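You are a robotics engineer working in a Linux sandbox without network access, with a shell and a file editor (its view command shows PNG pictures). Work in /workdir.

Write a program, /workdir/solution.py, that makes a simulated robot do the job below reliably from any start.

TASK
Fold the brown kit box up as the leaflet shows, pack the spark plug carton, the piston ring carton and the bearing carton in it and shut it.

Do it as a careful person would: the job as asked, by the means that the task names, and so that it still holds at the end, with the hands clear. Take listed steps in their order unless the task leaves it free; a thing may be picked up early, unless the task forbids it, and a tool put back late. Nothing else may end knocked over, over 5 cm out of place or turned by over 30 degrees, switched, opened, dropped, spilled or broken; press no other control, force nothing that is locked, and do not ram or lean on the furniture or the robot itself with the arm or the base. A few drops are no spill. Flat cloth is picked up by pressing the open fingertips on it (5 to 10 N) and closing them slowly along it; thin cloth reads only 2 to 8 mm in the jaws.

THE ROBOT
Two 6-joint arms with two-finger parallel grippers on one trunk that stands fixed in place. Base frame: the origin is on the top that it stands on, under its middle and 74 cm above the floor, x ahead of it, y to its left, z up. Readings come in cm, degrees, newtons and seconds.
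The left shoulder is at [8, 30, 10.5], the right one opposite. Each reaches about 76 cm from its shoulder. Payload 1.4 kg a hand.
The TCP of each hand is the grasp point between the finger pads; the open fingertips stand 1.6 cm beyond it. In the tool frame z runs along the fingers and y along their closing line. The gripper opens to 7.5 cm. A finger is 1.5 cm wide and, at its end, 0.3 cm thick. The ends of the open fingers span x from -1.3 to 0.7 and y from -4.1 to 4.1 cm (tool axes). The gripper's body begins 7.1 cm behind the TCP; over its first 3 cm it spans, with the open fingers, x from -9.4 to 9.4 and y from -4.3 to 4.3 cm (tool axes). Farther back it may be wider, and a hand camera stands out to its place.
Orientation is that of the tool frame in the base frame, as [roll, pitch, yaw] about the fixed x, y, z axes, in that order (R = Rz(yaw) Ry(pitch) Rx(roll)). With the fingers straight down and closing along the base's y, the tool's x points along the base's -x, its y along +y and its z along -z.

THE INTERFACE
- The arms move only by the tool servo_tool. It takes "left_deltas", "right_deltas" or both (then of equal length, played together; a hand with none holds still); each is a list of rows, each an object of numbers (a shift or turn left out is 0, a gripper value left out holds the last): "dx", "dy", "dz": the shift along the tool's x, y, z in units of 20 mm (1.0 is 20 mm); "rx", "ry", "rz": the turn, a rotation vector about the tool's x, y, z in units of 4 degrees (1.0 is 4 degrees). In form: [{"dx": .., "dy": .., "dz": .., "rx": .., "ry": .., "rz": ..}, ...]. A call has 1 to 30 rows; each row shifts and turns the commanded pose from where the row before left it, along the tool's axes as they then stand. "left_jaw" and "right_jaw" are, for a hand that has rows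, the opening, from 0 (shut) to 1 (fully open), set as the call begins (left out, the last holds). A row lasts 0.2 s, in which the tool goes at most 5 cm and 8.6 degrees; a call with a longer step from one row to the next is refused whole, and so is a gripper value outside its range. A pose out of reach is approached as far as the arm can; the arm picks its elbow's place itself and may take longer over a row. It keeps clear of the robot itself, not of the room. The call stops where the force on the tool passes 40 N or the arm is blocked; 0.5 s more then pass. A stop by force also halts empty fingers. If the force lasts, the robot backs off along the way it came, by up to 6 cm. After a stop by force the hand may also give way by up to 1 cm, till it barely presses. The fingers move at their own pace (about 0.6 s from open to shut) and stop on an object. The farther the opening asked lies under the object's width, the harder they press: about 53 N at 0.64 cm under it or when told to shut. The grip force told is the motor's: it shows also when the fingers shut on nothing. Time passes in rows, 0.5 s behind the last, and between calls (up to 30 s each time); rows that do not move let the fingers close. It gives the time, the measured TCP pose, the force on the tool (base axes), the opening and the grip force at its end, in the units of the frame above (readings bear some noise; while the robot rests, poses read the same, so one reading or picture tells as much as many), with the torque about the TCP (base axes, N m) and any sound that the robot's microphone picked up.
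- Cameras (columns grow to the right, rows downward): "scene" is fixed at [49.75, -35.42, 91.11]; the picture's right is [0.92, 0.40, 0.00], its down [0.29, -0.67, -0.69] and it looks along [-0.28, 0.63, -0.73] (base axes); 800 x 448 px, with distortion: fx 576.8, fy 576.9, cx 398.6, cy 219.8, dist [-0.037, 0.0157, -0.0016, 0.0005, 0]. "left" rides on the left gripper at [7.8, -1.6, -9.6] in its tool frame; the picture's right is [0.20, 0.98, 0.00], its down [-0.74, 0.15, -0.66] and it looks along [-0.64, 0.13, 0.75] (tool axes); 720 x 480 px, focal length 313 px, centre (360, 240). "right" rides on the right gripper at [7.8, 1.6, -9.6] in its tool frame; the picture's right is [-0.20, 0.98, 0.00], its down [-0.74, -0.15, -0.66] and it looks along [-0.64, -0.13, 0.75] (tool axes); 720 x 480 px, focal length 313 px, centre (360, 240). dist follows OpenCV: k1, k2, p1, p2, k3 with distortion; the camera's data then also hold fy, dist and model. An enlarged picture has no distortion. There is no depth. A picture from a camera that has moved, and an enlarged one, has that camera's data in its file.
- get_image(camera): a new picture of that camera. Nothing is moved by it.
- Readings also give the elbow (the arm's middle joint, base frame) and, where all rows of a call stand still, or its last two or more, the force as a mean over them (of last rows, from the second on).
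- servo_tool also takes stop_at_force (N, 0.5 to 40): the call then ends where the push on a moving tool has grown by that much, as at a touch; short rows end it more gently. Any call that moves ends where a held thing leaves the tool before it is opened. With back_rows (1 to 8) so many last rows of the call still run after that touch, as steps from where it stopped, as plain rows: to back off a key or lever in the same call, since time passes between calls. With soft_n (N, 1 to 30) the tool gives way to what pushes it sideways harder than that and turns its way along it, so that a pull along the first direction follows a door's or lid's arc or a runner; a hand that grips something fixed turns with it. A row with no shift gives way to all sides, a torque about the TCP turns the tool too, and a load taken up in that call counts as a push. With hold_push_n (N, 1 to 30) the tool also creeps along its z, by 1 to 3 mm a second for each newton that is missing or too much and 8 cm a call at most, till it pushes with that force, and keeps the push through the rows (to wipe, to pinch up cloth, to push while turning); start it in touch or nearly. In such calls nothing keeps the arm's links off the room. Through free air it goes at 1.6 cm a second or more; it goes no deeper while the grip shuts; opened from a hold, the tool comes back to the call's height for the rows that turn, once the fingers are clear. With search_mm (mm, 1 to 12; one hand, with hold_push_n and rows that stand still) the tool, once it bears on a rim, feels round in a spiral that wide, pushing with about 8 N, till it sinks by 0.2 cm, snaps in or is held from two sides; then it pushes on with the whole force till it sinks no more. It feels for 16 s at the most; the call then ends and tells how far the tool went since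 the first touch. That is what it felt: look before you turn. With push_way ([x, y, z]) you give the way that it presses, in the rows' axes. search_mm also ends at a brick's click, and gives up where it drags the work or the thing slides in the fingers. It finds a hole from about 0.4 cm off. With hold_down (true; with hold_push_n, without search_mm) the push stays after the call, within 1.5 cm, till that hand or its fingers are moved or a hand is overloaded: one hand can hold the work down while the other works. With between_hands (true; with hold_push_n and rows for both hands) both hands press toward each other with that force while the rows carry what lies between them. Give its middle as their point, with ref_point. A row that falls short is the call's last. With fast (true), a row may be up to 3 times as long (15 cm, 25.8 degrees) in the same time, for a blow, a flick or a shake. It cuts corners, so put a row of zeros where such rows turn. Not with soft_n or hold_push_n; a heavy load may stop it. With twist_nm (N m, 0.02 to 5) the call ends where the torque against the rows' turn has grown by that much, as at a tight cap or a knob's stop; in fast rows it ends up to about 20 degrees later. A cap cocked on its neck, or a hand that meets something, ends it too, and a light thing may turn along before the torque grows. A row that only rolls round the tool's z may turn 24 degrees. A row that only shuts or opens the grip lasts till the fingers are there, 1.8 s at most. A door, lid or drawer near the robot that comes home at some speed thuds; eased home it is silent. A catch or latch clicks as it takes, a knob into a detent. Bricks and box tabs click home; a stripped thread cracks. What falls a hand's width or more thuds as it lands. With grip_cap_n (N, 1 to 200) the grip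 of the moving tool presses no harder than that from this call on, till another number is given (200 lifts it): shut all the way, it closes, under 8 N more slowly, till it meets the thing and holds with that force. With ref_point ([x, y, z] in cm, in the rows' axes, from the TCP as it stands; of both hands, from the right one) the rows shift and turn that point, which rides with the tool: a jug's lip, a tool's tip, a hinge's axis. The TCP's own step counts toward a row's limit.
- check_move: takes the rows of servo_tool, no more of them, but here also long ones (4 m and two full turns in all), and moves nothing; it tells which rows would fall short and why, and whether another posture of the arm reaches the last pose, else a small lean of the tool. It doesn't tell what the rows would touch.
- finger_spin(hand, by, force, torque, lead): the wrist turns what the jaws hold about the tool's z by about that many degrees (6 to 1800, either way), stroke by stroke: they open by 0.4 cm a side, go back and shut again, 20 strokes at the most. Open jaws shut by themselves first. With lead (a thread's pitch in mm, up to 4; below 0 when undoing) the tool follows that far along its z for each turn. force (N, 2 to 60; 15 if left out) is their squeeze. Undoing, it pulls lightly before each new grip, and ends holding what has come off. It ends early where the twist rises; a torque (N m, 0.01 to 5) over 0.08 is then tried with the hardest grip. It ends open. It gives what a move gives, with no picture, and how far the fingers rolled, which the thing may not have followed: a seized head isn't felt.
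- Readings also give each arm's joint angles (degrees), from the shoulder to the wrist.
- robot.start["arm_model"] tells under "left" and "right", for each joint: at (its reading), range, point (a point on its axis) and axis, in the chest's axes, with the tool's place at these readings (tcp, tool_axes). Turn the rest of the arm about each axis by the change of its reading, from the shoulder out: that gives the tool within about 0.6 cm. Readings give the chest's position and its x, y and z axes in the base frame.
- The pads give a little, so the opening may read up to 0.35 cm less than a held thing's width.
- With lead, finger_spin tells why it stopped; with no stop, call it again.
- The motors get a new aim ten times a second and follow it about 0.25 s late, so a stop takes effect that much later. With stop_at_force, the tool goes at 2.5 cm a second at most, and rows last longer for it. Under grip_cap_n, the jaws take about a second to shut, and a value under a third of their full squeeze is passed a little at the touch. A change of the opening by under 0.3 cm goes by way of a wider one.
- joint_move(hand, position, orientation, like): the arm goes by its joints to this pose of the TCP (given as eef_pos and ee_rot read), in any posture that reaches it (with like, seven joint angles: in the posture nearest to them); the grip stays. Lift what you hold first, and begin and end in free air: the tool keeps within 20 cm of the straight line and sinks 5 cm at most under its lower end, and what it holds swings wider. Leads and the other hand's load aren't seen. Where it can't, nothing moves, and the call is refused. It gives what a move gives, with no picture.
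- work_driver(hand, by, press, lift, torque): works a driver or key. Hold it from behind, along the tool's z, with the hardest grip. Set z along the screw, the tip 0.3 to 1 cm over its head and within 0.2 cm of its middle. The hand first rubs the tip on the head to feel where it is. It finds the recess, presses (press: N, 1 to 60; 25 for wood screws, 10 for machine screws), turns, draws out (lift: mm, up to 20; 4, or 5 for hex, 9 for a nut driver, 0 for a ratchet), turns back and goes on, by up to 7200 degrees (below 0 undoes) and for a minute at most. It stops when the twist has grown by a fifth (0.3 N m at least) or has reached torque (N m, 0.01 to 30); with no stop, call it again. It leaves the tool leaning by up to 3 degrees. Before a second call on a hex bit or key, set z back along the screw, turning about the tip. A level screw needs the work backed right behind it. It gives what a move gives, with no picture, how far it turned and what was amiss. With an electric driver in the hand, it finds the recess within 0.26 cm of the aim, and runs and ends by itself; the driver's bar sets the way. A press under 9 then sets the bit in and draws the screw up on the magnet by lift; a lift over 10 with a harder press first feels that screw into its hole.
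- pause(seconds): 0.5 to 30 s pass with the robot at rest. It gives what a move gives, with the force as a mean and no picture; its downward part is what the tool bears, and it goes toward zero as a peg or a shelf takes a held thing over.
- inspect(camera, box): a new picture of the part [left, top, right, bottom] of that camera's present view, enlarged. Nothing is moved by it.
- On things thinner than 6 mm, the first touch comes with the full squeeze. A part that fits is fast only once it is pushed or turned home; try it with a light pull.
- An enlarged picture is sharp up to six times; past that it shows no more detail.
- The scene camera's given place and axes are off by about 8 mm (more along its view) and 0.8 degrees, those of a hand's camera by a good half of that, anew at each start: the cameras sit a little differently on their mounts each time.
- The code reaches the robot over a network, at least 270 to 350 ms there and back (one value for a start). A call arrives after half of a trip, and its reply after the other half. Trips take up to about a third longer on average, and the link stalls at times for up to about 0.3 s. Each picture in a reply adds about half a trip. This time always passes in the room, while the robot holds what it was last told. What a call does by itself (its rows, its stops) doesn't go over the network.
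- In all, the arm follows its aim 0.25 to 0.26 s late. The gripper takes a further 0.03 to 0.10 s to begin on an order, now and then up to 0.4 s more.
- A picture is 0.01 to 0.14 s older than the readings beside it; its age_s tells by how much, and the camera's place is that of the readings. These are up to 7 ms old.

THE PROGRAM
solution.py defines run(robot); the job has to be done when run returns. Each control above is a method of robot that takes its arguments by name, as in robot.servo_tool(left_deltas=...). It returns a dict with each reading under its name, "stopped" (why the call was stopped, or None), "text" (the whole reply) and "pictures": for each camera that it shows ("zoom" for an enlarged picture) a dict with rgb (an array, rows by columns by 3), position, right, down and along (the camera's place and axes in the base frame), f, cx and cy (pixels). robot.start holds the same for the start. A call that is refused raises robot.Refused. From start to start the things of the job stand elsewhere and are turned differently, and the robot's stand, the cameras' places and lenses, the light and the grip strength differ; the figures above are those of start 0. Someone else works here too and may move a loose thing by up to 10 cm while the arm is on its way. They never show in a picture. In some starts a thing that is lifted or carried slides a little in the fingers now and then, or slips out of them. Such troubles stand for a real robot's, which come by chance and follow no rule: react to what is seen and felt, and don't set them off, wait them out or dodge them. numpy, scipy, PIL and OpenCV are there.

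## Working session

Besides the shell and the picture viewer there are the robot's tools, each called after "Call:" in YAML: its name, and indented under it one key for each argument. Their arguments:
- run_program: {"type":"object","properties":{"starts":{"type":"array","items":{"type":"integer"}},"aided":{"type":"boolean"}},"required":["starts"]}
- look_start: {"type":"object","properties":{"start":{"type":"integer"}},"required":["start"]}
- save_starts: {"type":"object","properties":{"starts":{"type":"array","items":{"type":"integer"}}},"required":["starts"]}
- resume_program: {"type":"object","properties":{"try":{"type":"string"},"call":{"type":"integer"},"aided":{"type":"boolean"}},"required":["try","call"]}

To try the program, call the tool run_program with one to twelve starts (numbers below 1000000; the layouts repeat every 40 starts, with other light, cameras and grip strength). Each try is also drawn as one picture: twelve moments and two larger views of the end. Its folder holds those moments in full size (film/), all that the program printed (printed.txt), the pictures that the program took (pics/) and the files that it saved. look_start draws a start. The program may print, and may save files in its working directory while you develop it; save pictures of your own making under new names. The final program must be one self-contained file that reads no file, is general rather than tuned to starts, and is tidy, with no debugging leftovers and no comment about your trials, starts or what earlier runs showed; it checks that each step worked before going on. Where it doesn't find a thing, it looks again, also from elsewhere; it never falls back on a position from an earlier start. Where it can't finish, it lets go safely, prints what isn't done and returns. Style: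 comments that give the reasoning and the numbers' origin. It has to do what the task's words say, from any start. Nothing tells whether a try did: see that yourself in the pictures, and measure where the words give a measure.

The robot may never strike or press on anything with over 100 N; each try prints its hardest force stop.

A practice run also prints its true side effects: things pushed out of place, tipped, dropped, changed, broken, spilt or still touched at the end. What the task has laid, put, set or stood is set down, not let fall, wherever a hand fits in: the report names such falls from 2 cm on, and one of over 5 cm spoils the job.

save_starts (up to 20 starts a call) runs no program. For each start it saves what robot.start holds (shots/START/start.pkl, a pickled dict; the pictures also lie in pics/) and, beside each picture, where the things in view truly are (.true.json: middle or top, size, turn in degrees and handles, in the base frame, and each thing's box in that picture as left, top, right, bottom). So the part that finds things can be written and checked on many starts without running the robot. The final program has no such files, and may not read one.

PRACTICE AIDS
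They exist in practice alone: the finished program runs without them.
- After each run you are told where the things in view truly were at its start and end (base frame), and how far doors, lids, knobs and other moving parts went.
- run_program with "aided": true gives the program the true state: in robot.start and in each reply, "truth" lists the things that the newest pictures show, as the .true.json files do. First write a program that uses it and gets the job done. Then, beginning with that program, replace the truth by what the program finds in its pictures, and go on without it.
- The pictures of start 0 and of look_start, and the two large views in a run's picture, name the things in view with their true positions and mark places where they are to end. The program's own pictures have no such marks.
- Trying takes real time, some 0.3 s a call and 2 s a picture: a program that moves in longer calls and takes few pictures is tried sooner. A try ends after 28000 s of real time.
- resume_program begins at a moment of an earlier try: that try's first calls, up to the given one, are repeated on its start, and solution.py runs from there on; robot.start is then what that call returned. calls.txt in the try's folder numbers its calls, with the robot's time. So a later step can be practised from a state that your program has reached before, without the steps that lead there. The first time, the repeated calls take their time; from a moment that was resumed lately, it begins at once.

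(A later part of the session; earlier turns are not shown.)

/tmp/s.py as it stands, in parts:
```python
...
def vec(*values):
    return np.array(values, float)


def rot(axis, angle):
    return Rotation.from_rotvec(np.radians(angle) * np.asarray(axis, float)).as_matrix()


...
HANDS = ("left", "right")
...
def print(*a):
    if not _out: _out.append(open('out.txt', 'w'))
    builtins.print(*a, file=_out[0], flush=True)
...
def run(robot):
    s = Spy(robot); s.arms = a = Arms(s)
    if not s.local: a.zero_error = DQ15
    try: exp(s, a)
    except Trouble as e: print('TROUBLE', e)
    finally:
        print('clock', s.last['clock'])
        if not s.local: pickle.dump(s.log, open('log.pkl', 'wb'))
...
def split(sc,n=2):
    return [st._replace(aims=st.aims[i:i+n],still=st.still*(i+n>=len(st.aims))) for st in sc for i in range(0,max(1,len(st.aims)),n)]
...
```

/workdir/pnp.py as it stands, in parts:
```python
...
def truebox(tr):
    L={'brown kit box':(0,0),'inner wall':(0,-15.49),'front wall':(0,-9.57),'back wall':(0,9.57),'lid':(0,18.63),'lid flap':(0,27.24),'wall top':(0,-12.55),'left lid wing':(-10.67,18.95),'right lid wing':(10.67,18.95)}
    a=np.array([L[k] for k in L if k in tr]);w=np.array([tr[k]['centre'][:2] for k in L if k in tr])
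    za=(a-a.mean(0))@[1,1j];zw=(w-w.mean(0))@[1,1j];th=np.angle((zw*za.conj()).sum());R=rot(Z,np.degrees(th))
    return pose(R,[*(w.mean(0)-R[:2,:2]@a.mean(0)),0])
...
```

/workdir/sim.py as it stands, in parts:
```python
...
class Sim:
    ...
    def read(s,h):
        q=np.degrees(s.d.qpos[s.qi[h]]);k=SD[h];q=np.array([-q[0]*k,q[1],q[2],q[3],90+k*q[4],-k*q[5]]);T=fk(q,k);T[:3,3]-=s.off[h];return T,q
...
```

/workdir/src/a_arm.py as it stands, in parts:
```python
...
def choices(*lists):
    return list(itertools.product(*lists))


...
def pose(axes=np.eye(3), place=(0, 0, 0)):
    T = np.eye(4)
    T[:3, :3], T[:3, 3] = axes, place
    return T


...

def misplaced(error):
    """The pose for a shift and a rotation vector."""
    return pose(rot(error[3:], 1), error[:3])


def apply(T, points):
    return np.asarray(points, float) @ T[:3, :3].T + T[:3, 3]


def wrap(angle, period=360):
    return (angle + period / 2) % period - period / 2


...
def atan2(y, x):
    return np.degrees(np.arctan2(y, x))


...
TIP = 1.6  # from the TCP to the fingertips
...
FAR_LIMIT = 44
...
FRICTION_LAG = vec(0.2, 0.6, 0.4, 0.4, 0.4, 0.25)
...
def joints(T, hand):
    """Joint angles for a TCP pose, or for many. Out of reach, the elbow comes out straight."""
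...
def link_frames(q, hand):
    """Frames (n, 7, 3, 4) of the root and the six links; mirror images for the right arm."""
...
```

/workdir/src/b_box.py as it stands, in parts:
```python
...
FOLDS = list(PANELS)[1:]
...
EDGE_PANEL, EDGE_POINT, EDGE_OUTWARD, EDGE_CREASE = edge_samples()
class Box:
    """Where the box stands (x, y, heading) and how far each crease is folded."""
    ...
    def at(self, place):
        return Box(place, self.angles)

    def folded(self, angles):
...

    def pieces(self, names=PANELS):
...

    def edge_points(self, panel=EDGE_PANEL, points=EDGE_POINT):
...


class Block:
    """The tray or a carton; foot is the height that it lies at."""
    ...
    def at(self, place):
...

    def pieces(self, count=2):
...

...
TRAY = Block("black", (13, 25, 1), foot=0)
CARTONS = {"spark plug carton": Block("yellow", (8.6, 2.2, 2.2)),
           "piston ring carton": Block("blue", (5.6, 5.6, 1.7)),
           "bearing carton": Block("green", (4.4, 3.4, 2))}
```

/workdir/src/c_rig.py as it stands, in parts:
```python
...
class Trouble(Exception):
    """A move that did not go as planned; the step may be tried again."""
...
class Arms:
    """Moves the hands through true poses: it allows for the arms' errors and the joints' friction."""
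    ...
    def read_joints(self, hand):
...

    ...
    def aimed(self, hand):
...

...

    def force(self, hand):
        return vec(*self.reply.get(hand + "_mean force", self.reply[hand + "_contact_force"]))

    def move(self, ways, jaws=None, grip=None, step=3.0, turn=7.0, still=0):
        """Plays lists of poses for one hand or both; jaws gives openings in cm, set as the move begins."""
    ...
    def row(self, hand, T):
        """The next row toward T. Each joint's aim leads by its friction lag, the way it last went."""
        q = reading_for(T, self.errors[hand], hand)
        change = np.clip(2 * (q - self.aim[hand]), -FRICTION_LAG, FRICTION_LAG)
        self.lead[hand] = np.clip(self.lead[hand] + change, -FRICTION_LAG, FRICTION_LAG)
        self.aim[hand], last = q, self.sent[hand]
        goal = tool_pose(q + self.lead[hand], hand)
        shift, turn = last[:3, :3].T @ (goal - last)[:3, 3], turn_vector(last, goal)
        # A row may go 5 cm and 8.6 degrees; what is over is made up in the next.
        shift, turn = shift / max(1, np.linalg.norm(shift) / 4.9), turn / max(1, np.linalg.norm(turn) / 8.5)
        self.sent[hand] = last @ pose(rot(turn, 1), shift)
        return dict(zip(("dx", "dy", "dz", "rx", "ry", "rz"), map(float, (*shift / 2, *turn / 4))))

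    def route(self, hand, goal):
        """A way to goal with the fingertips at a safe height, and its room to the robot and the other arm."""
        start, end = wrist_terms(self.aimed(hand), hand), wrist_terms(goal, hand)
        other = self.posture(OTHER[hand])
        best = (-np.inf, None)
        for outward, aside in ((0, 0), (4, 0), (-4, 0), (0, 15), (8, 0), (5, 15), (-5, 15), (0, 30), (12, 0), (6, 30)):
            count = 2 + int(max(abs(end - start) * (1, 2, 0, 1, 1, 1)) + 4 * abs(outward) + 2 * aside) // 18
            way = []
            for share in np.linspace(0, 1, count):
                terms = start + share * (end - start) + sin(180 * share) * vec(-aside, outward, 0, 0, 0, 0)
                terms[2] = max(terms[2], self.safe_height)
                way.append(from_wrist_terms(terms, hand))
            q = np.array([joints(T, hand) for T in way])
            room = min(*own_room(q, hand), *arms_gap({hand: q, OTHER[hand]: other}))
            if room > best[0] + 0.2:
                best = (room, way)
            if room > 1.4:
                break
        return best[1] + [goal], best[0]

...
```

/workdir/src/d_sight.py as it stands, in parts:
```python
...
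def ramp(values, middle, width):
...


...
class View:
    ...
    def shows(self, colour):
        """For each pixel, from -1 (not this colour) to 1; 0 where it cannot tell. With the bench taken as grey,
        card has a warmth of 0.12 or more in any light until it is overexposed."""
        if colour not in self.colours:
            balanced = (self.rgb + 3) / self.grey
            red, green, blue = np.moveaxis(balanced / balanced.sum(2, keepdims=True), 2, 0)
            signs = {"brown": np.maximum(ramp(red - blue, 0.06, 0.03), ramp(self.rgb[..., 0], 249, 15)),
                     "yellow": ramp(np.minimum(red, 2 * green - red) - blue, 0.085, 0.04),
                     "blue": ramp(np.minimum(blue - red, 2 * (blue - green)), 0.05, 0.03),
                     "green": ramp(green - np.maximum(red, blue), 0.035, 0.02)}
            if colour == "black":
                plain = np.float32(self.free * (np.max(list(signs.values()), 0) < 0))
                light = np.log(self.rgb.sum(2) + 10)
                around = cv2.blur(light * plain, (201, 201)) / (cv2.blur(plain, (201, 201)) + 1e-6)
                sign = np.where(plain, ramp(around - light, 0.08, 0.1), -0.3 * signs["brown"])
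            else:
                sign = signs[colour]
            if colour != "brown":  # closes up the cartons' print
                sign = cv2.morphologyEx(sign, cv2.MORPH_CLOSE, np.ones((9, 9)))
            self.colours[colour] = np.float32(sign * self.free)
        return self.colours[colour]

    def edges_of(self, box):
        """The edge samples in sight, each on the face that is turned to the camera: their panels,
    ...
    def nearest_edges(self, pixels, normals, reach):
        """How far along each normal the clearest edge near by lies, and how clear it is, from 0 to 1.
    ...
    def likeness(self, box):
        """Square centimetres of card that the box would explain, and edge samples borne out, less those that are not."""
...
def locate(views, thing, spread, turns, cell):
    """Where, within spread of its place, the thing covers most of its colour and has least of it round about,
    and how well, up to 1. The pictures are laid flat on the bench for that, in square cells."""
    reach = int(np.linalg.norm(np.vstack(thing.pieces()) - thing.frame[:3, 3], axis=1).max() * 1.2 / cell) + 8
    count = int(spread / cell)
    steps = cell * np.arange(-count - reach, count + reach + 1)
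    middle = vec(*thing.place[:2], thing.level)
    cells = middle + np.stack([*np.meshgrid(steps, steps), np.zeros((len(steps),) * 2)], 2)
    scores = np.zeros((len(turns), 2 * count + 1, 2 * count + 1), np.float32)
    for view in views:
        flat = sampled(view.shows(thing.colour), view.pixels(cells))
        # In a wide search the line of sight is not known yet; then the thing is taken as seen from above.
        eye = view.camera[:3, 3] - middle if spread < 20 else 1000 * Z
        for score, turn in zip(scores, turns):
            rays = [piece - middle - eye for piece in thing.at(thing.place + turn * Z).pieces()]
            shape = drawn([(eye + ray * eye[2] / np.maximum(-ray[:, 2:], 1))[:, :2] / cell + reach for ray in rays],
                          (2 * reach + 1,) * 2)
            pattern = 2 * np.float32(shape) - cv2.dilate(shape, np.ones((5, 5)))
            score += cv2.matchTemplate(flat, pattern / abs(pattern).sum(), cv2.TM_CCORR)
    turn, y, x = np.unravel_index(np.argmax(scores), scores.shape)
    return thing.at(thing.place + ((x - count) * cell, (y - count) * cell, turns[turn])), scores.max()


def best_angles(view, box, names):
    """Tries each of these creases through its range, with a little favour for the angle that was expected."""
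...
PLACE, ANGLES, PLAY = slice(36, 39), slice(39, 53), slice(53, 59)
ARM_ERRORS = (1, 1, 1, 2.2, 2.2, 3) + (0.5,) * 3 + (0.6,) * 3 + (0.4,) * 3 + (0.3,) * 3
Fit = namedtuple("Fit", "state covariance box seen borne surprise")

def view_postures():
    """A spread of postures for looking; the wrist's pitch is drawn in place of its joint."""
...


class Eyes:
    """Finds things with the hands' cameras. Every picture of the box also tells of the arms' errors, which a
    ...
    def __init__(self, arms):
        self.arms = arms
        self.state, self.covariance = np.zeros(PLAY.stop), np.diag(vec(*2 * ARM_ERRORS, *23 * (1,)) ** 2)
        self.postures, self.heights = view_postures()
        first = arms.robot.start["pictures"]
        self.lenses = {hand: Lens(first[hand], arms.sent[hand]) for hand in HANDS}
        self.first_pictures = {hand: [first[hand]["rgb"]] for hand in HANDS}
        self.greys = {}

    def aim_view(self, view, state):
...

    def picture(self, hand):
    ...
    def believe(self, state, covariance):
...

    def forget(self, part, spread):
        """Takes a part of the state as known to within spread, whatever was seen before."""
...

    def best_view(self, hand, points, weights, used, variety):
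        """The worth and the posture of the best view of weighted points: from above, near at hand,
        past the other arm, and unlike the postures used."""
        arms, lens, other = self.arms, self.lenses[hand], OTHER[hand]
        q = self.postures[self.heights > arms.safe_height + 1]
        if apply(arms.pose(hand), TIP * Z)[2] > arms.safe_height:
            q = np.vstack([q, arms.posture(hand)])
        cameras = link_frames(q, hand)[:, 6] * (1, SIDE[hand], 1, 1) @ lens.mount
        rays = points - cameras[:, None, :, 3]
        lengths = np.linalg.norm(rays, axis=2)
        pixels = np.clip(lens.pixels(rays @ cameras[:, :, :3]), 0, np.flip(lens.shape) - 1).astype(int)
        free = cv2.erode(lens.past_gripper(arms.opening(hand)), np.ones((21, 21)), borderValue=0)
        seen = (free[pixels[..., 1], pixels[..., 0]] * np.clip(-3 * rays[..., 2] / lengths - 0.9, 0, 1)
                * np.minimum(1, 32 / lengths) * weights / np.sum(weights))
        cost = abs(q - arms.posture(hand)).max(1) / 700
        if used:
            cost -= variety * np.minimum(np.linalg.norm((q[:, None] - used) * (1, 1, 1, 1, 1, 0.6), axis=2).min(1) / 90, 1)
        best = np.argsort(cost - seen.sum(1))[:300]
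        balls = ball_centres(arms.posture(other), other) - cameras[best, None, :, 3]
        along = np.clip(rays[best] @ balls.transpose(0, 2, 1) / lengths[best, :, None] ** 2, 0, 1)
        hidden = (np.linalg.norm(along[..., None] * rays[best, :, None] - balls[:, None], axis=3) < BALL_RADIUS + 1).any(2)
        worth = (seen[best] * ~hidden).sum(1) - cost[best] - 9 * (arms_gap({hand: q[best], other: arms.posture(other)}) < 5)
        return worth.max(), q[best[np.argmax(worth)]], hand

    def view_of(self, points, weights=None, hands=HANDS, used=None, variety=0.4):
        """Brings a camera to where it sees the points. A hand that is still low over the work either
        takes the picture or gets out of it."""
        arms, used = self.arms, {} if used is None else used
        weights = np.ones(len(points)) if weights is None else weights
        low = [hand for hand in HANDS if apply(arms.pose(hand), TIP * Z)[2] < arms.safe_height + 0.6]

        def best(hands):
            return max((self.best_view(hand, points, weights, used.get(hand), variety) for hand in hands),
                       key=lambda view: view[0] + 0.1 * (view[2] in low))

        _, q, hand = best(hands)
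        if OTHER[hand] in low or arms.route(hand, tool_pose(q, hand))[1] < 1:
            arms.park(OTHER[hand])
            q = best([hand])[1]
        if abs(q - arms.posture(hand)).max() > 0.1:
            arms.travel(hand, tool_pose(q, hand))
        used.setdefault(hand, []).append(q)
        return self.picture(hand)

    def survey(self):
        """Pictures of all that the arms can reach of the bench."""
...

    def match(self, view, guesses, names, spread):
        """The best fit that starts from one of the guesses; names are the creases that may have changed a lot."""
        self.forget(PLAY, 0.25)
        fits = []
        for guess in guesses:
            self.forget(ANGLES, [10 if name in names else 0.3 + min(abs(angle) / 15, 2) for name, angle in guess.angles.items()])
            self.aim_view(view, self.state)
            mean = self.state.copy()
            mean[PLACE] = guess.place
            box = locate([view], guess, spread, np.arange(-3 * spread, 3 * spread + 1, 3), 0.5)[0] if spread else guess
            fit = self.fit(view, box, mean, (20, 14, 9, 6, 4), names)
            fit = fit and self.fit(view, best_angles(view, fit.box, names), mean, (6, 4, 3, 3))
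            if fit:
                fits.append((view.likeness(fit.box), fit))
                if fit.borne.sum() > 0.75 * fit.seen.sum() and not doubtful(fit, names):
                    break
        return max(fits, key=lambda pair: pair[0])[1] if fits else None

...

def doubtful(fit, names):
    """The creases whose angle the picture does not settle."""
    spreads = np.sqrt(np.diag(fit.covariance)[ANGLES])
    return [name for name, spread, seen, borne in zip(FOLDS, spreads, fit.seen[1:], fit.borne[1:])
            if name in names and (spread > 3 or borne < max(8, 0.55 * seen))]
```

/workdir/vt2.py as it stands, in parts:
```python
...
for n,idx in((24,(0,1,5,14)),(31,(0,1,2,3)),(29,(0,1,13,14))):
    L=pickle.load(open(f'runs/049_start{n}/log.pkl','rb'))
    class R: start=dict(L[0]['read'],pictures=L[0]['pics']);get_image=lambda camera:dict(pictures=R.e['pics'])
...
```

```bash
cd /workdir && python3 - <<'E'
import re,glob
for l in open(glob.glob('runs/048*/out.txt')[0]):
    a=l.split('|')
    if len(a)>1: print(a[0],a[1].split('] ')[0][:11],a[1].split('] ')[1].split()[0] if '] ' in a[1] else '',*re.findall(r'\b(?:bw|lid|lf|wt|llw|rlw)=-?\d+',a[1]))
    else: print(l.strip()[:150])
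E
```

```text
3 look   [24.1,20.0 -178.0 wt=81 lf=60 llw=93
11 look   [29.8,5.9, 180.0 wt=81 llw=93
(-1, 0, -1, 0) 2.5
13 step l c[0.0,-5.2,9.0] r[-0.1,-5.1,9.4] F[-2.2,0.1,0.2] o0.0   [29.8,5.9, 180.0 wt=81 lf=60
15 step l c[0.4,-7.3,0.8] r[0.2,-5.6,4.7] F[0.0,-1.4,12.0] o0.0   [29.8,5.9, 180.0 wt=88 lf=60
18 step r c[-0.0,28.5,1.2] r[0.0,28.2,1.5] F[0.2,0.1,1.4] o0.0   [29.8,5.9, 180.0 wt=88 lf=60 llw=93 rlw=92
20 step r c[-0.1,7.8,17.8] r[-0.2,7.7,19.0] F[1.1,1.3,0.8] o0.0   [29.7,6.0, 180.0 wt=89 lf=70 lid=12 llw=93 rlw=92
22 step r c[-0.1,26.8,6.6] r[-0.0,26.5,7.1] F[1.5,-1.3,0.5] o0.0   [29.7,6.0, 180.0 wt=89 lf=64 llw=93 rlw=92
24 step r c[-0.0,0.6,12.1] r[0.1,0.4,13.4] F[1.6,1.2,0.6] o0.0   [29.7,6.0, 180.0 wt=90 lid=41 lf=64 rlw=92 llw=93
26 step l c[-0.1,-10.9,7.5] r[-0.1,-10.8,7.9] F[2.2,0.5,-1.5] o0.0   [29.7,6.0, 180.0 lid=41 lf=64 wt=90 rlw=92 llw=93 bw=91
28 step r c[-0.0,-0.9,9.8] r[0.1,-1.4,11.2] F[2.4,1.6,0.4] o0.0   [29.7,6.0, 180.0 lid=57 lf=64 wt=90 rlw=92 llw=93 bw=91
29 look   [29.7,6.0, 180.0 lid=57 wt=90 lf=64 llw=93 bw=91
31 step l c[0.0,-9.6,8.9] r[-0.1,-9.5,9.3] F[-1.0,-0.5,0.1] o4.0   [29.7,6.0, 180.0 lid=57 lf=64 wt=90 rlw=92 llw=93 bw=91
33 step l c[0.1,-6.3,7.8] r[0.0,-6.6,7.8] F[-0.4,-3.3,0.9] o4.0   [29.7,5.7, 179.0 lf=93 lid=58 wt=90 rlw=92 llw=93 bw=91
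35 step l c[-0.1,-4.2,7.6] r[-0.0,-5.0,7.2] F[-0.6,-3.0,0.9] o4.0   [29.6,5.5, 179.0 lf=118 wt=90 lid=59 rlw=92 llw=93 bw=91
36 look   [29.6,5.5, 179.0 lid=59 wt=90 lf=118 rlw=92 llw=93 bw=91
38 step r c[0.5,-1.9,5.7] r[0.0,-2.5,8.2] F[-0.3,2.8,4.1] o0.0   [29.7,4.7, 180.0 lf=98 wt=90 lid=76 rlw=92 llw=93 bw=90
40 step l c[-0.1,-10.3,7.2] r[-0.1,-10.5,7.4] F[1.1,0.0,-1.0] o4.0   [29.7,4.7, 180.0 lid=80 lf=96 wt=90 rlw=92 llw=93 bw=88
42 step r c[1.0,-1.0,1.3] r[0.2,-2.8,5.1] F[-0.6,2.5,9.5] o0.0   [29.6,4.4, 180.0 lid=92 wt=90 lf=88 bw=90 llw=93
44 step r c[-0.0,-3.6,13.5] r[0.1,-3.6,14.1] F[1.8,1.6,-2.1] o0.0   [29.6,4.5, 180.0 wt=90 lf=87 lid=93 llw=93 bw=88
46 look   [29.6,4.5, 180.0 lid=93 wt=90 lf=87 llw=93 bw=88
clock 1109.5
```

```bash
cd /workdir && cat > fr1.py <<'E'
import pickle,glob,subprocess,sys
exec(subprocess.run('cat src/[a-c]_*.py',shell=True,capture_output=True,text=True).stdout)
np.set_printoptions(precision=2,suppress=True,linewidth=200)
ALL=[]
for d in sorted(glob.glob('runs/049*')):
    L=pickle.load(open(d+'/log.pkl','rb'))
    class R: start=L[0]['read']
    a=Arms(R);D={h:[] for h in HANDS};st={h:np.zeros(6) for h in HANDS}
    for e in L[1:]:
        a.reply=e['read']
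        for h in HANDS:
            if h+'_deltas' not in e['args']: continue
            for r in e['args'][h+'_deltas']:
                q0=joints(a.sent[h],h);a.sent[h]=a.sent[h]@pose(rot(4*vec(r['rx'],r['ry'],r['rz']),1),2*vec(r['dx'],r['dy'],r['dz']));st[h]=np.clip(st[h]+(joints(a.sent[h],h)-q0)/1.2,-1,1)
            D[h].append((st[h],joints(a.sent[h],h)-a.read_joints(h),a.read_joints(h)))
    for h in HANDS:
        s,e,q=np.array(D[h]).transpose(1,0,2);ALL+=D[h]
        up=np.array([np.median(e[s[:,j]>.95,j]) for j in range(6)]);dn=np.array([np.median(e[s[:,j]<-.95,j]) for j in range(6)])
        print(d[-2:],h[0],'lag',(up-dn)/2,'bias',(up+dn)/2)
s,e,q=np.array(ALL).transpose(1,0,2);r=np.hypot(*(link_frames(q,'left')[:,5,:2,3]-(6,30)).T)
for j in range(6):
    for k in(1,-1):
        m=s[:,j]*k>.95;A=np.c_[np.ones(m.sum()),(r[m]-30)/10];c=np.linalg.lstsq(A,e[m,j])[0];print(j,k,c,np.std(e[m,j]-A@c).round(2),end=' | ')
    print()
E
python3 fr1.py 2>&1 | grep -v -i warn
```

```text
14 l lag [0.09 0.2  0.28 0.27 0.44 0.44] bias [ 0.09 -0.18  0.13  0.06  0.05  0.1 ]
14 r lag [0.1  0.68 0.74 0.53 0.35 0.23] bias [ 0.09  0.16 -0.22 -0.03  0.11  0.17]
15 l lag [0.18 0.45 0.48 0.42 0.47 0.21] bias [ 0.01  0.1  -0.28  0.06  0.16  0.2 ]
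15 r lag [0.17 0.51 0.51 0.2  0.41 0.39] bias [ 0.08  0.    0.05 -0.3   0.02  0.05]
t2 l lag [0.27 0.42 0.32 0.39 0.43 0.28] bias [ 0.04  0.08  0.01  0.1  -0.14  0.06]
t2 r lag [0.14 0.59 0.41 0.13 0.37 0.33] bias [-0.04  0.15 -0.1  -0.25  0.04  0.06]
24 l lag [0.18 0.52 0.41 0.16 0.51 0.19] bias [-0.04 -0.07  0.15 -0.12 -0.06  0.05]
24 r lag [0.23 0.4  0.37 0.22 0.46 0.31] bias [-0.01  0.03  0.14 -0.36 -0.08  0.06]
29 l lag [0.15 0.38 0.33 0.26 0.42 0.27] bias [ 0.05  0.05  0.12 -0.07 -0.01 -0.06]
29 r lag [ 0.15  0.38  0.66 -0.19  0.35  0.33] bias [ 0.25  0.11 -0.29 -0.49  0.06  0.1 ]
31 l lag [0.14 0.61 0.49 0.22 0.43 0.29] bias [-0.04  0.25 -0.04 -0.21 -0.12  0.06]
31 r lag [0.14 0.46 0.66 0.08 0.48 0.11] bias [ 0.1   0.15 -0.38 -0.14  0.19  0.18]
t4 l lag [0.25 0.57 0.44 0.33 0.3  0.33] bias [ 0.06 -0.    0.22 -0.33 -0.05 -0.1 ]
t4 r lag [0.17 0.51 0.49 0.09 0.43 0.17] bias [-0.01  0.26 -0.22 -0.09 -0.04  0.1 ]
t7 l lag [0.22 0.35 0.54 0.48 0.38 0.29] bias [-0.09  0.08 -0.25 -0.04 -0.11 -0.11]
t7 r lag [0.22 0.48 0.66 0.52 0.31 0.23] bias [-0.08  0.17 -0.34  0.16 -0.09 -0.18]
0 1 [ 0.2  -0.03] 0.19 | 0 -1 [-0.17 -0.03] 0.19 | 
1 1 [0.42 0.17] 0.27 | 1 -1 [-0.48 -0.22] 0.26 | 
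2 1 [ 0.38 -0.01] 0.35 | 2 -1 [-0.5  -0.01] 0.46 | 
3 1 [ 0.21 -0.02] 0.39 | 3 -1 [-0.39  0.01] 0.33 | 
4 1 [0.39 0.03] 0.19 | 4 -1 [-0.4  -0.03] 0.18 | 
5 1 [0.3  0.02] 0.25 | 5 -1 [-0.24 -0.05] 0.27 | 
```

```bash
cd /workdir && cp -r src old/src7 && python3 - <<'E'
import re
def sub(f,a,b):
    t=open(f).read();assert t.count(a)==1,(f,a,t.count(a));open(f,'w').write(t.replace(a,b))
f='src/c_rig.py'
sub(f,'''        self.lead[hand] = np.clip(self.lead[hand] + change, -FRICTION_LAG, FRICTION_LAG)
''','''        limit = np.maximum(FRICTION_LAG, abs(self.lead[hand]) - abs(q - self.aim[hand]) / 30)
        self.lead[hand] = np.clip(self.lead[hand] + change, -limit, limit)
''')
sub(f,'''    def route(self''','''    def settle(self, hand):
        """Friction varies, and leaves the fingers some 3 mm off. This leads each joint on by what it lacks."""
        for attempt in range(2):
            if np.linalg.norm((self.aimed(hand) - self.pose(hand))[:3, 3]) < 0.15:
                return
            miss, lead = self.aim[hand] - self.read_joints(hand), self.lead[hand]
            needed = np.sign(miss) * np.clip((lead + miss) * np.sign(miss), 0.7 * FRICTION_LAG, 1.5)
            self.lead[hand] = np.where(abs(miss) > 0.08, needed, lead)
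            self.move({hand: []})

    def route(self''')
sub(f,'''    def force(self, hand):
        return vec(*self.reply.get(hand + "_mean force", self.reply[hand + "_contact_force"]))
''','''    def height(self, hand):
        return apply(self.pose(hand), TIP * Z)[2]
''')
f='src/a_arm.py'
sub(f,'''def misplaced(''','''def place_of(T):
    return vec(T[0, 3], T[1, 3], atan2(T[1, 0], T[0, 0]))


def misplaced(''')
f='src/d_sight.py'
sub(f,'''            signs = {"brown": np.maximum(ramp(red - blue, 0.06, 0.03), ramp(self.rgb[..., 0], 249, 15)),''',
'''            glare = ramp(self.rgb[..., 0], max(np.percentile(self.rgb[..., 0], 97), 235) - 8, 6)
            signs = {"brown": np.maximum(ramp(red - blue, 0.06, 0.03), np.minimum(glare, 0.4)),''')
sub(f,'''                light = np.log(self.rgb.sum(2) + 10)
                around = cv2.blur(light * plain, (201, 201)) / (cv2.blur(plain, (201, 201)) + 1e-6)
                sign = np.where(plain, ramp(around - light, 0.08, 0.1), -0.3 * signs["brown"])''',
'''                tone = np.log(self.rgb.sum(2) + 10) + 70 * cv2.blur(green, (7, 7))
                around = cv2.blur(tone * plain, (301, 301)) / (cv2.blur(plain, (301, 301)) + 1e-6)
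                sign = np.where(plain, ramp(around - tone, 0.25, 0.2), -0.3 * signs["brown"])''')
sub(f,'''            if colour == "black":
''','''            if colour == "black":  # the tray is darker than the bench round it and, unlike a shadow, less green
''')
sub(f,'''    """Where, within spread of its place, the thing covers most of its colour and has least of it round about,
    and how well, up to 1. The pictures are laid flat on the bench for that, in square cells."""''',
'''    """Where, within spread of its place, the thing covers most of its colour and has least of it round about,
    and how well, up to 1; then the next best places. The pictures are laid flat on the bench for that."""''')
sub(f,'''    turn, y, x = np.unravel_index(np.argmax(scores), scores.shape)
    return thing.at(thing.place + ((x - count) * cell, (y - count) * cell, turns[turn])), scores.max()
''','''    while True:
        turn, y, x = np.unravel_index(np.argmax(scores), scores.shape)
        yield thing.at(thing.place + ((x - count) * cell, (y - count) * cell, turns[turn])), scores.max()
        scores[abs(wrap(turns - turns[turn])) < 50, max(y - 15, 0):y + 16, max(x - 15, 0):x + 16] = -9


def search(views, thing):
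    """The likeliest places of a thing on the whole bench."""
    size = np.ptp(np.vstack(thing.pieces()), axis=0).max()
    places = locate(views, thing.at((26, 0, 0)), 66, np.arange(-180, 180, 10), 0.5 + size / 70)
    return [found for found, _ in itertools.islice(places, 60) if 3 < found.place[0] < FAR_LIMIT + 3][:10] or [thing]


def spot(view, block, spread, least):
    """The tray or a carton, if the picture shows it that well within spread of where it was."""
    found, _ = next(locate([view], block, spread, np.arange(-90, 90, 10), 0.4))
    found, score = next(locate([view], found, 1.5, np.arange(-12, 13, 1.5), 0.15))
    return found if score > least else None
''')
sub(f,'''        self.postures, self.heights = view_postures()
''','''        self.state[[10, 28]] = -0.6  # both roots are pitched alike by the arms' weight
        self.postures, self.heights = view_postures()
''')
sub(f,"if apply(arms.pose(hand), TIP * Z)[2] > arms.safe_height:","if arms.height(hand) > arms.safe_height:")
sub(f,"if apply(arms.pose(hand), TIP * Z)[2] < arms.safe_height + 0.6]","if arms.height(hand) < arms.safe_height + 0.6]")
t=open(f).read();i=t.index('    def match(');j=t.index('def doubtful')
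t=t[:i]+'''    def match(self, view, guesses, names, spreads=(0, 12)):
        """The best fit that starts from one of the guesses, or from the card near it, if the picture bears it out.
        Names are the creases that may have changed a lot."""
        self.forget(PLAY, 0.25)
        fits = []
        for spread, guess in choices(spreads, guesses):
            self.forget(ANGLES, [10 if name in names else 0.3 + min(abs(angle) / 15, 2) for name, angle in guess.angles.items()])
            self.aim_view(view, self.state)
            mean = self.state.copy()
            mean[PLACE] = guess.place
            box = next(locate([view], guess, spread, np.arange(-36, 37, 3), 0.5))[0] if spread else guess
            fit = self.fit(view, box, mean, (20, 14, 9, 6, 4), names)
            fit = fit and self.fit(view, best_angles(view, fit.box, names), mean, (6, 4, 3, 3))
            # Edges of card against card show less well than those against the bench.
            least = 0.62 if max(guess.angles.values()) > 45 else 0.78
            if fit and fit.borne.sum() > least * fit.seen.sum() and fit.surprise < 40:
                fits.append((view.likeness(fit.box), fit))
                if fit.borne.sum() > (least + 0.13) * fit.seen.sum() and not doubtful(fit, names):
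                    break
        return max(fits, key=lambda pair: pair[0])[1] if fits else None

    def search_box(self, box, views):
        """Wood can pass for card, and the blank for itself turned round, so the edges decide."""
        self.forget(PLACE, ANYWHERE)
        fits = [self.match(view, [guess], [], [0]) for guess in search(views, box) for view in views]
        fits = [(fit.borne.sum() - 0.7 * fit.seen.sum(), fit.box) for fit in fits if fit]
        return max(fits, key=lambda pair: pair[0])[1] if fits else search(views, box)[0]

    def find_box(self, guesses, names=(), count=1):
        """Looks, from count sides or more, till the box's place and the named creases are sure."""
        used, names, good = {}, list(names), 0
        self.forget(PLACE, ANYWHERE)
        for attempt in range(count + 6):
            if attempt == 4 and not good:
                guesses = [self.search_box(guesses[0], self.survey()), *guesses]
                names = names or [name for name in FOLDS if guesses[0].angles[name] > 8]
            wanted = np.isin(EDGE_PANEL, [FOLDS.index(name) + 1 for name in names])[EDGE_CREASE == 0][::5]
            view = self.view_of(guesses[0].edge_points()[EDGE_CREASE == 0][::5], wanted + 0.7 * wanted.mean() + 0.01,
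                                [HANDS[attempt % 2]] if count > 1 else HANDS, used)
            if fit := self.match(view, guesses, names):
                self.believe(fit.state, fit.covariance)
                names, good = doubtful(fit, names), good + 1
                guesses = [fit.box.folded({name: guess.angles[name] for name in names}) for guess in guesses[:1 + bool(names)]]
                if good >= count + 2 * bool(names):
                    return fit.box
        if good:
            return guesses[0]
        raise Trouble("the box is not to be seen")

    def glance(self, hand, box, names=()):
        """The box as this hand sees it from where it is, or None if it is not about where it was."""
        self.forget(PLACE, (0.7, 0.7, 2))
        view = self.picture(hand)
        if len(view.edges_of(box)[0]) < 60:
            return box
        fit = self.match(view, [box], list(names), [0])
        return fit and fit.box

    def find_block(self, block):
        """Looks where the tray or a carton was last, then from another side, then all over the bench."""
        used, guesses = {}, [block, block]
        for attempt in range(6):
            if attempt == 2:
                guesses += 4 * search(self.survey(), block)[:3]
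            around = Block(block.colour, block.size + (7, 7, 0), guesses[attempt].place)
            if found := spot(self.view_of(around.pieces(4)[0], used=used), guesses[attempt], 14, 0.42):
                return found
        raise Trouble(f"the {block.colour} {'carton' if block.foot else 'tray'} is not to be seen")

    def find_all(self):
        """The blank, the tray and the cartons. The blank comes first, since it shows how to read the other pictures."""
        views = self.survey()
        box = self.find_box([self.search_box(Box((0, 0, 0)), views)], count=6)
        for view in views:
            self.aim_view(view, self.state)
        cartons = {name: self.find_block(search(views, carton)[0]) for name, carton in CARTONS.items()}
        middle = np.median([carton.place for carton in cartons.values()], 0)
        tray, _ = next(locate(views, TRAY.at(middle), 12, np.arange(-90, 90, 10), 0.5))
        return box, self.find_block(tray), cartons


'''+t[j:]
t=t.replace('''Fit = namedtuple''','''ANYWHERE = (10, 10, 30)
Fit = namedtuple''')
open(f,'w').write(t)
E
cat > vt1.py <<'E'
import pickle,glob,subprocess,sys,time,multiprocessing as mp
import pnp
exec(subprocess.run('cat src/[a-d]_*.py',shell=True,capture_output=True,text=True).stdout)
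np.set_printoptions(precision=1,suppress=True,linewidth=220);cv2.setNumThreads(1)
def one(d):
    L=pickle.load(open(d+'/log.pkl','rb'));tr={};o=[d[-2:]]
    for e in L: tr.update(e['truth'])
    B=pnp.truebox(tr);tb=vec(*B[:2,3],atan2(B[1,0],B[0,0]))
    class R: start=dict(L[0]['read'],pictures=L[0]['pics']);get_image=lambda camera:dict(pictures=R.e['pics'])
    a=Arms(R);ey=Eyes(a);E=[e for e in L[1:] if e['pics']]
    def pic(e): R.e=e;a.reply=e['read'];return ey.picture(list(e['pics'])[0])
    df=lambda p,t,per=360:'%.1f/%.0f'%(np.hypot(*(p-t)[:2]),wrap(p[2]-t[2],per))
    V=[pic(e) for e in E[:4]];t=time.time();b=ey.search_box(Box((0,0,0)),V);o+=['search',df(b.place,tb),'%.1fs'%(time.time()-t)]
    K={'spares tray':TRAY,**CARTONS};tp=lambda n:vec(*tr[n]['centre'][:2],tr[n]['yaw'])
    ey.forget(PLACE,(10,10,30));t=time.time()
    for i,e in enumerate(E):
        v=V[i] if i<4 else pic(e)
        if f:=ey.match(v,[b],[]): ey.believe(f.state,f.covariance);b=f.box;o+=['%d'%(100*f.borne.sum()/f.seen.sum())]
        else: o+='-'
    o+=['%.0fs\n  '%(time.time()-t),df(b.place,tb),'|']
    for v in V: ey.aim_view(v,ey.state)
    for n,k in K.items(): o+=[df(search(V,k)[0].place,tp(n),90 if 'ring c' in n else 180)]
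    for e in(E[-1],E[12]):
      v=pic(e);o+='|'
      for n,k in K.items():
        f,sc=next(locate([v],k.at(tp(n)+(3,4,40)),14,np.arange(-90,90,10),.4));f,sc=next(locate([v],f,1.5,np.arange(-12,13,1.5),.15))
        T=B@np.linalg.inv(b.frame)@f.frame;o+=[df(place_of(T),tp(n),90 if 'ring c' in n else 180)+'(%.2f)'%sc]
    return o
with mp.Pool(2) as p:
    for o in p.imap(one,sorted(glob.glob('runs/049*'))): print(*o)
E
OMP_NUM_THREADS=1 python3 vt1.py
```

```text
14 search 0.8/0 8.9s - - 100 - 100 97 96 100 100 99 100 - - 100 99 91 - 100 100 99 100 100 11s
   0.6/1 | 0.4/3 0.9/3 0.6/3 0.4/3 | 0.1/-1(0.53) 0.4/-1(0.88) 0.5/2(0.83) 0.2/-1(0.94) | 0.2/-1(0.71) 15.6/46(0.07) 0.3/2(0.82) 0.1/1(0.90)
15 search 0.7/-2 10.0s - 100 - - - - - 79 - - - - - 99 96 92 98 100 100 100 99 100 17s
   0.6/0 | 0.6/-3 2.5/27 1.0/-3 0.3/17 | 0.4/1(0.56) 0.1/2(0.86) 0.1/1(0.86) 0.1/1(0.93) | 1.4/-0(0.56) 1.2/-0(0.85) 1.5/1(0.68) 1.4/-0(0.90)
t2 search 2.3/1 11.0s - - - - - - - - - - - 96 - 96 92 91 100 99 98 98 97 96 18s
   0.4/0 | 0.2/5 0.4/-5 0.3/-5 0.5/5 | 0.2/-0(0.54) 0.2/1(0.69) 0.2/-3(0.83) 0.3/-2(0.89) | 2.3/1(0.40) 1.6/6(0.65) 1.4/-0(0.91) 0.7/-2(0.31)
24 search 10.5/-176 10.8s - - - - - - - - - - - - - - - - - - - - - - 24s
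   10.5/-176 | 3.1/0 63.4/-40 3.3/10 3.4/20 | 54.6/-5(0.48) 49.6/-4(0.79) 54.0/-5(0.74) 63.0/-4(0.79) | 56.4/-5(0.57) 52.2/-4(0.74) 55.9/-8(0.80) 64.5/-8(0.81)
29 search 1.4/-4 9.5s - - - - - 95 - - 99 82 98 100 - - - - - - - - 98 - 22s
   0.7/-0 | 1.6/-3 2.2/-3 1.3/-13 2.2/-3 | 0.8/0(0.59) 1.2/0(0.85) 1.1/-1(0.78) 1.6/0(0.84) | 0.2/0(0.63) 0.2/0(0.82) 0.2/-1(0.90) 0.2/2(0.95)
31 search 0.5/-6 10.0s - - - 100 - - - - - - - - 88 - 92 100 100 94 97 100 99 - 18s
   0.5/-0 | 2.1/-6 2.1/4 2.0/4 1.5/4 | 0.3/0(0.55) 0.4/1(0.60) 0.3/-1(0.86) 0.3/0(0.92) | 0.6/0(0.63) 0.5/0(0.86) 0.4/2(0.89) 0.5/0(0.89)
t4 search 1.4/1 11.9s 93 - - - - - 95 99 99 95 88 100 94 82 100 98 100 100 94 97 100 100 14s
   0.4/-0 | 0.1/0 0.4/0 0.5/0 0.4/0 | 0.4/0(0.62) 0.2/2(0.80) 0.3/0(0.90) 0.3/2(0.90) | 0.1/0(0.52) 0.5/0(0.89) 0.6/2(0.91) 0.4/-1(0.85)
t7 search 0.6/-1 10.9s 100 95 - - - 100 96 97 100 98 95 98 100 - - - - 97 98 - 100 - 15s
   1.0/-1 | 1.2/3 1.1/-7 1.3/-7 1.1/3 | 0.3/1(0.44) 0.4/0(0.11) 0.5/-1(0.54) 0.2/2(0.28) | 0.7/1(0.56) 0.2/1(0.79) 0.3/-1(0.80) 0.3/1(0.86)
```

```bash
cd /workdir && cat > vt4.py <<'E'
import pickle,glob,subprocess,sys,time
import pnp
exec(subprocess.run('cat src/[a-d]_*.py',shell=True,capture_output=True,text=True).stdout)
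np.set_printoptions(precision=1,suppress=True,linewidth=220)
ims=[]
def draw(v,b,tag):
    im=np.ascontiguousarray(v.rgb[...,::-1].astype('u1'));*_,px,n=v.edges_of(b)
    if len(px):
        off,c=v.nearest_edges(px,n,3)
        for p,k in zip(px,c*(abs(off)<2.1)): cv2.circle(im,p.round().astype(int).tolist(),2,(0,200,0) if k>.5 else (0,0,255),-1)
    cv2.putText(im,tag,(5,470),0,1,(0,255,255),2);ims.append(im)
for n,idx in((15,(0,4,5)),(2,(0,4,5)),(24,(0,4,5))):
    L=pickle.load(open(f'runs/049_start{n}/log.pkl','rb'));tr={}
    for e in L: tr.update(e['truth'])
    b=Box(place_of(pnp.truebox(tr)))
    class R: start=dict(L[0]['read'],pictures=L[0]['pics']);get_image=lambda camera:dict(pictures=R.e['pics'])
    a=Arms(R);ey=Eyes(a);E=[e for e in L[1:] if e['pics']]
    def pic(e): R.e=e;a.reply=e['read'];return ey.picture(list(e['pics'])[0])
    V=[pic(e) for e in E[:6]];ey.forget(PLACE,ANYWHERE);f0=ey.fit;F=[]
    def fit(*a): F.append(f0(*a));return F[-1]
    ey.fit=fit
    for i in idx:
        F.clear();ey.match(V[i],[b],[]);print(n,i,[('%d/%d s%d'%(f.borne.sum(),f.seen.sum(),f.surprise)) if f else None for f in F],F[-1].state[:18] if F[-1] else '')
        f=F[-1]
        if f: ey.aim_view(V[i],f.state)
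        draw(V[i],f.box if f else b,f'{n} {i}')
cv2.imwrite('v/a.png',cv2.resize(np.vstack([np.hstack(ims[i:i+3]) for i in range(0,9,3)]),None,fx=.6,fy=.6,interpolation=cv2.INTER_AREA))
E
python3 vt4.py
```

```text
15 0 ['179/179 s2', '41/188 s0', '179/179 s2', '43/187 s0'] [-0.   0.   0.   0.3 -1.   1.   0.   0.   0.  -0.  -0.5  0.  -0.   0.  -0.   0.   0.  -0. ]
15 4 ['93/93 s0', '5/95 s0', '92/92 s0', '5/95 s0'] [-0.  -0.  -0.  -0.1  0.   0.1  0.  -0.   0.  -0.  -0.6 -0.   0.  -0.  -0.  -0.   0.   0. ]
15 5 ['104/107 s2', '40/114 s0', '104/107 s2', '40/114 s0'] [-0.   0.1  0.1  0.3 -1.   0.8  0.   0.  -0.  -0.  -0.5  0.   0.   0.   0.   0.   0.  -0. ]
2 0 ['196/197 s1', '61/193 s0', '197/197 s1', '58/190 s1'] [-0.   0.4  0.4  1.8  0.1  1.1  0.  -0.  -0.   0.1 -0.5 -0.  -0.   0.   0.   0.   0.   0. ]
2 4 ['12/85 s1', '58/98 s0', '98/98 s0', '9/107 s0'] [-0.   0.   0.   0.  -0.   0.   0.   0.  -0.   0.  -0.6  0.  -0.  -0.   0.   0.  -0.  -0. ]
2 5 ['111/128 s2', '49/138 s0', '128/129 s1', '56/138 s0'] [-0.   0.3  0.2  0.4 -1.3  0.8  0.   0.  -0.1 -0.  -0.4  0.  -0.   0.   0.   0.   0.   0. ]
24 0 ['185/186 s1', '36/185 s0', '185/186 s1', '36/185 s0'] [-0.   0.2  0.2  0.9  0.1  0.4  0.  -0.  -0.   0.1 -0.6  0.   0.  -0.   0.   0.   0.   0. ]
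24 4 ['116/121 s0', '94/120 s1', '116/121 s0', '93/119 s1'] [ 0.   0.3  0.2 -0.6  1.7  0.7  0.  -0.  -0.2  0.  -0.7 -0.  -0.  -0.   0.1  0.   0.   0. ]
24 5 ['82/86 s0', '20/88 s0', '83/87 s0', '20/87 s0'] [ 0.   0.   0.   0.2  0.2  0.2 -0.   0.   0.   0.  -0.6  0.   0.  -0.  -0.  -0.   0.  -0. ]
```

View /workdir/v/a.png

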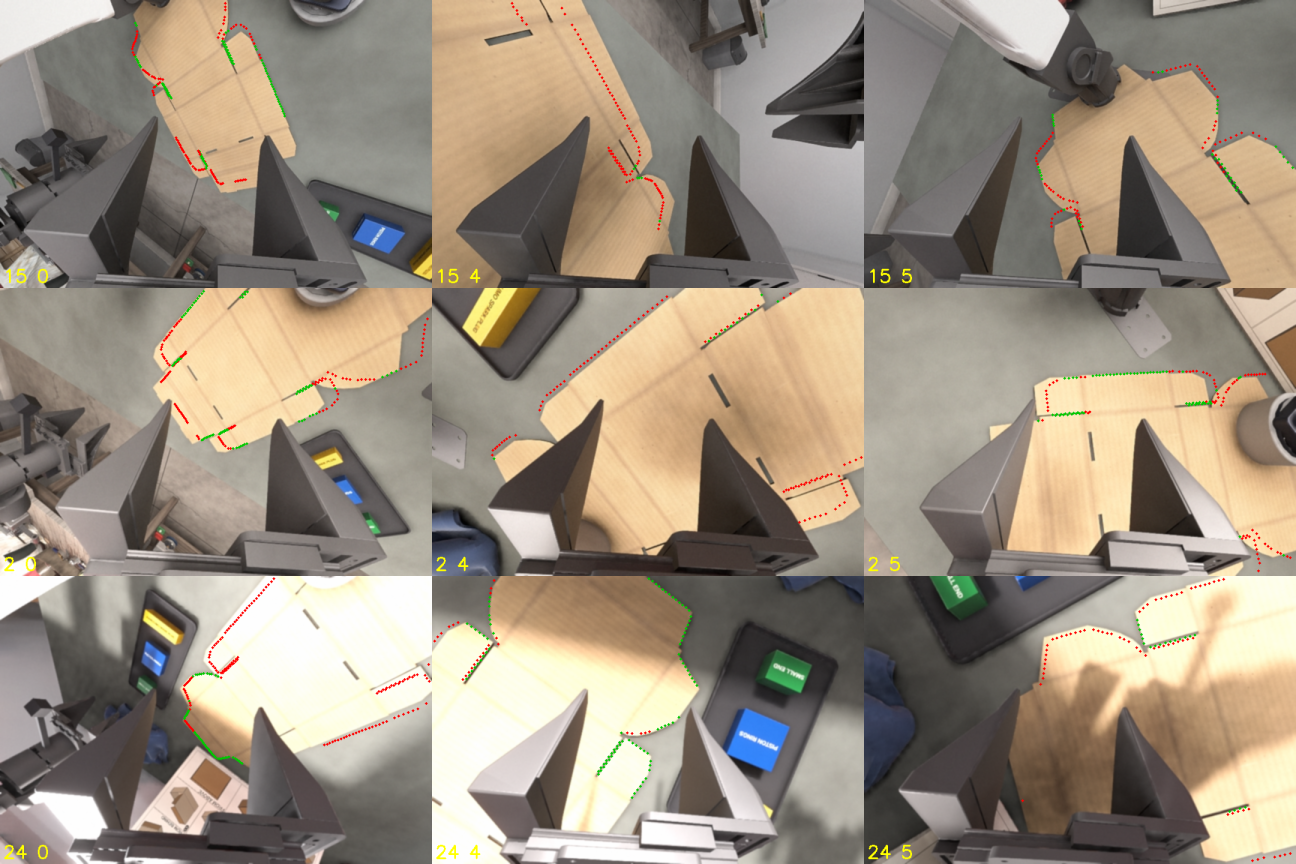

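```bash
cd /workdir && cat > ed.py <<'E'
def sub(f,a,b):
    f=f if '/' in f or '.' in f else __import__('glob').glob(f'/workdir/src/{f}_*.py')[0]
    t=open(f).read();assert t.count(a)==1,(f,a,t.count(a));open(f,'w').write(t.replace(a,b))
E
python3 - <<'E'
from ed import sub
sub('d','def fit(self, view, box, mean, reaches, skipped=()):','def fit(self, view, state, box, mean, reaches, skipped=()):')
sub('d','state, prior = self.state.copy(), np','state, prior = state.copy(), np')
sub('d','self.fit(view, box, mean, (20','self.fit(view, mean, box, mean, (20')
sub('d','self.fit(view, best_angles','self.fit(view, fit.state, best_angles')
E
OMP_NUM_THREADS=1 python3 vt1.py
```

```text
14 search 0.8/0 9.9s - - 100 - 100 96 96 100 100 99 100 - - 100 99 91 - 100 100 99 100 100 10s
   0.6/1 | 0.4/3 0.9/3 0.6/3 0.4/3 | 0.1/-1(0.53) 0.4/-1(0.89) 0.5/2(0.83) 0.2/-1(0.95) | 0.1/-1(0.71) 15.7/46(0.07) 0.3/2(0.82) 0.2/-1(0.89)
15 search 0.2/3 12.3s 100 100 - - 100 94 98 100 99 97 100 100 - 99 94 98 98 100 100 100 96 100 12s
   0.8/-0 | 0.6/-3 0.8/7 0.4/-13 0.3/17 | 0.2/0(0.57) 0.3/2(0.87) 0.1/-3(0.85) 0.1/0(0.92) | 0.1/0(0.56) 0.2/0(0.86) 0.4/0(0.68) 0.2/2(0.91)
t2 search 1.4/-1 10.1s 98 100 - - 100 100 100 92 100 97 99 96 - 96 100 91 100 99 98 99 98 96 12s
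   0.0/1 | 0.7/5 0.7/-5 1.0/-5 1.4/5 | 0.2/0(0.54) 0.3/-1(0.70) 0.3/-4(0.82) 0.5/-2(0.89) | 0.2/0(0.48) 0.1/-1(0.75) 0.1/0(0.91) 0.8/-1(0.31)
24 search 0.2/-2 10.2s 100 100 - - 93 94 100 100 99 95 92 93 98 89 - 100 97 98 100 100 99 98 12s
   1.1/-0 | 1.6/0 2.0/0 2.1/10 1.5/20 | 0.2/0(0.47) 0.3/-1(0.82) 0.2/0(0.73) 0.3/-1(0.78) | 0.1/0(0.57) 0.2/0(0.80) 0.3/0(0.86) 0.3/0(0.87)
29 search 0.8/-2 9.3s 98 100 - - 100 99 95 100 96 100 98 100 - 100 98 100 100 95 95 97 97 94 11s
   0.6/-1 | 0.5/-3 0.4/-3 0.5/-13 1.0/-3 | 0.2/-0(0.62) 0.3/-0(0.88) 0.2/-0(0.90) 0.3/-0(0.93) | 0.0/-0(0.64) 0.3/-0(0.81) 0.2/-0(0.91) 0.1/-0(0.94)
31 search 0.5/-6 11.2s - - - 100 - 100 98 95 99 90 100 98 88 100 91 100 100 96 98 100 100 - 15s
   0.3/-1 | 0.8/4 1.2/4 0.9/4 0.4/4 | 0.2/1(0.54) 0.3/0(0.59) 0.2/1(0.86) 0.1/1(0.94) | 0.3/1(0.61) 0.4/1(0.84) 0.4/2(0.92) 0.5/1(0.92)
t4 search 1.4/1 11.5s 94 - - 98 93 - 93 99 99 95 85 100 94 100 100 98 100 100 94 97 100 100 13s
   0.3/-0 | 0.1/0 0.4/0 0.5/0 0.4/0 | 0.4/0(0.62) 0.2/2(0.79) 0.2/0(0.91) 0.2/0(0.90) | 0.1/0(0.53) 0.5/0(0.88) 0.4/2(0.90) 0.4/0(0.85)
t7 search 0.5/-1 10.6s 100 96 - - 94 100 97 98 100 98 95 100 100 94 96 94 97 96 98 93 99 - 14s
   0.9/-0 | 1.2/3 1.1/-7 1.4/3 0.9/-7 | 0.1/0(0.44) 0.5/0(0.12) 0.5/-1(0.54) 0.1/3(0.28) | 0.4/0(0.56) 0.1/0(0.79) 0.3/-1(0.79) 0.1/1(0.85)
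```

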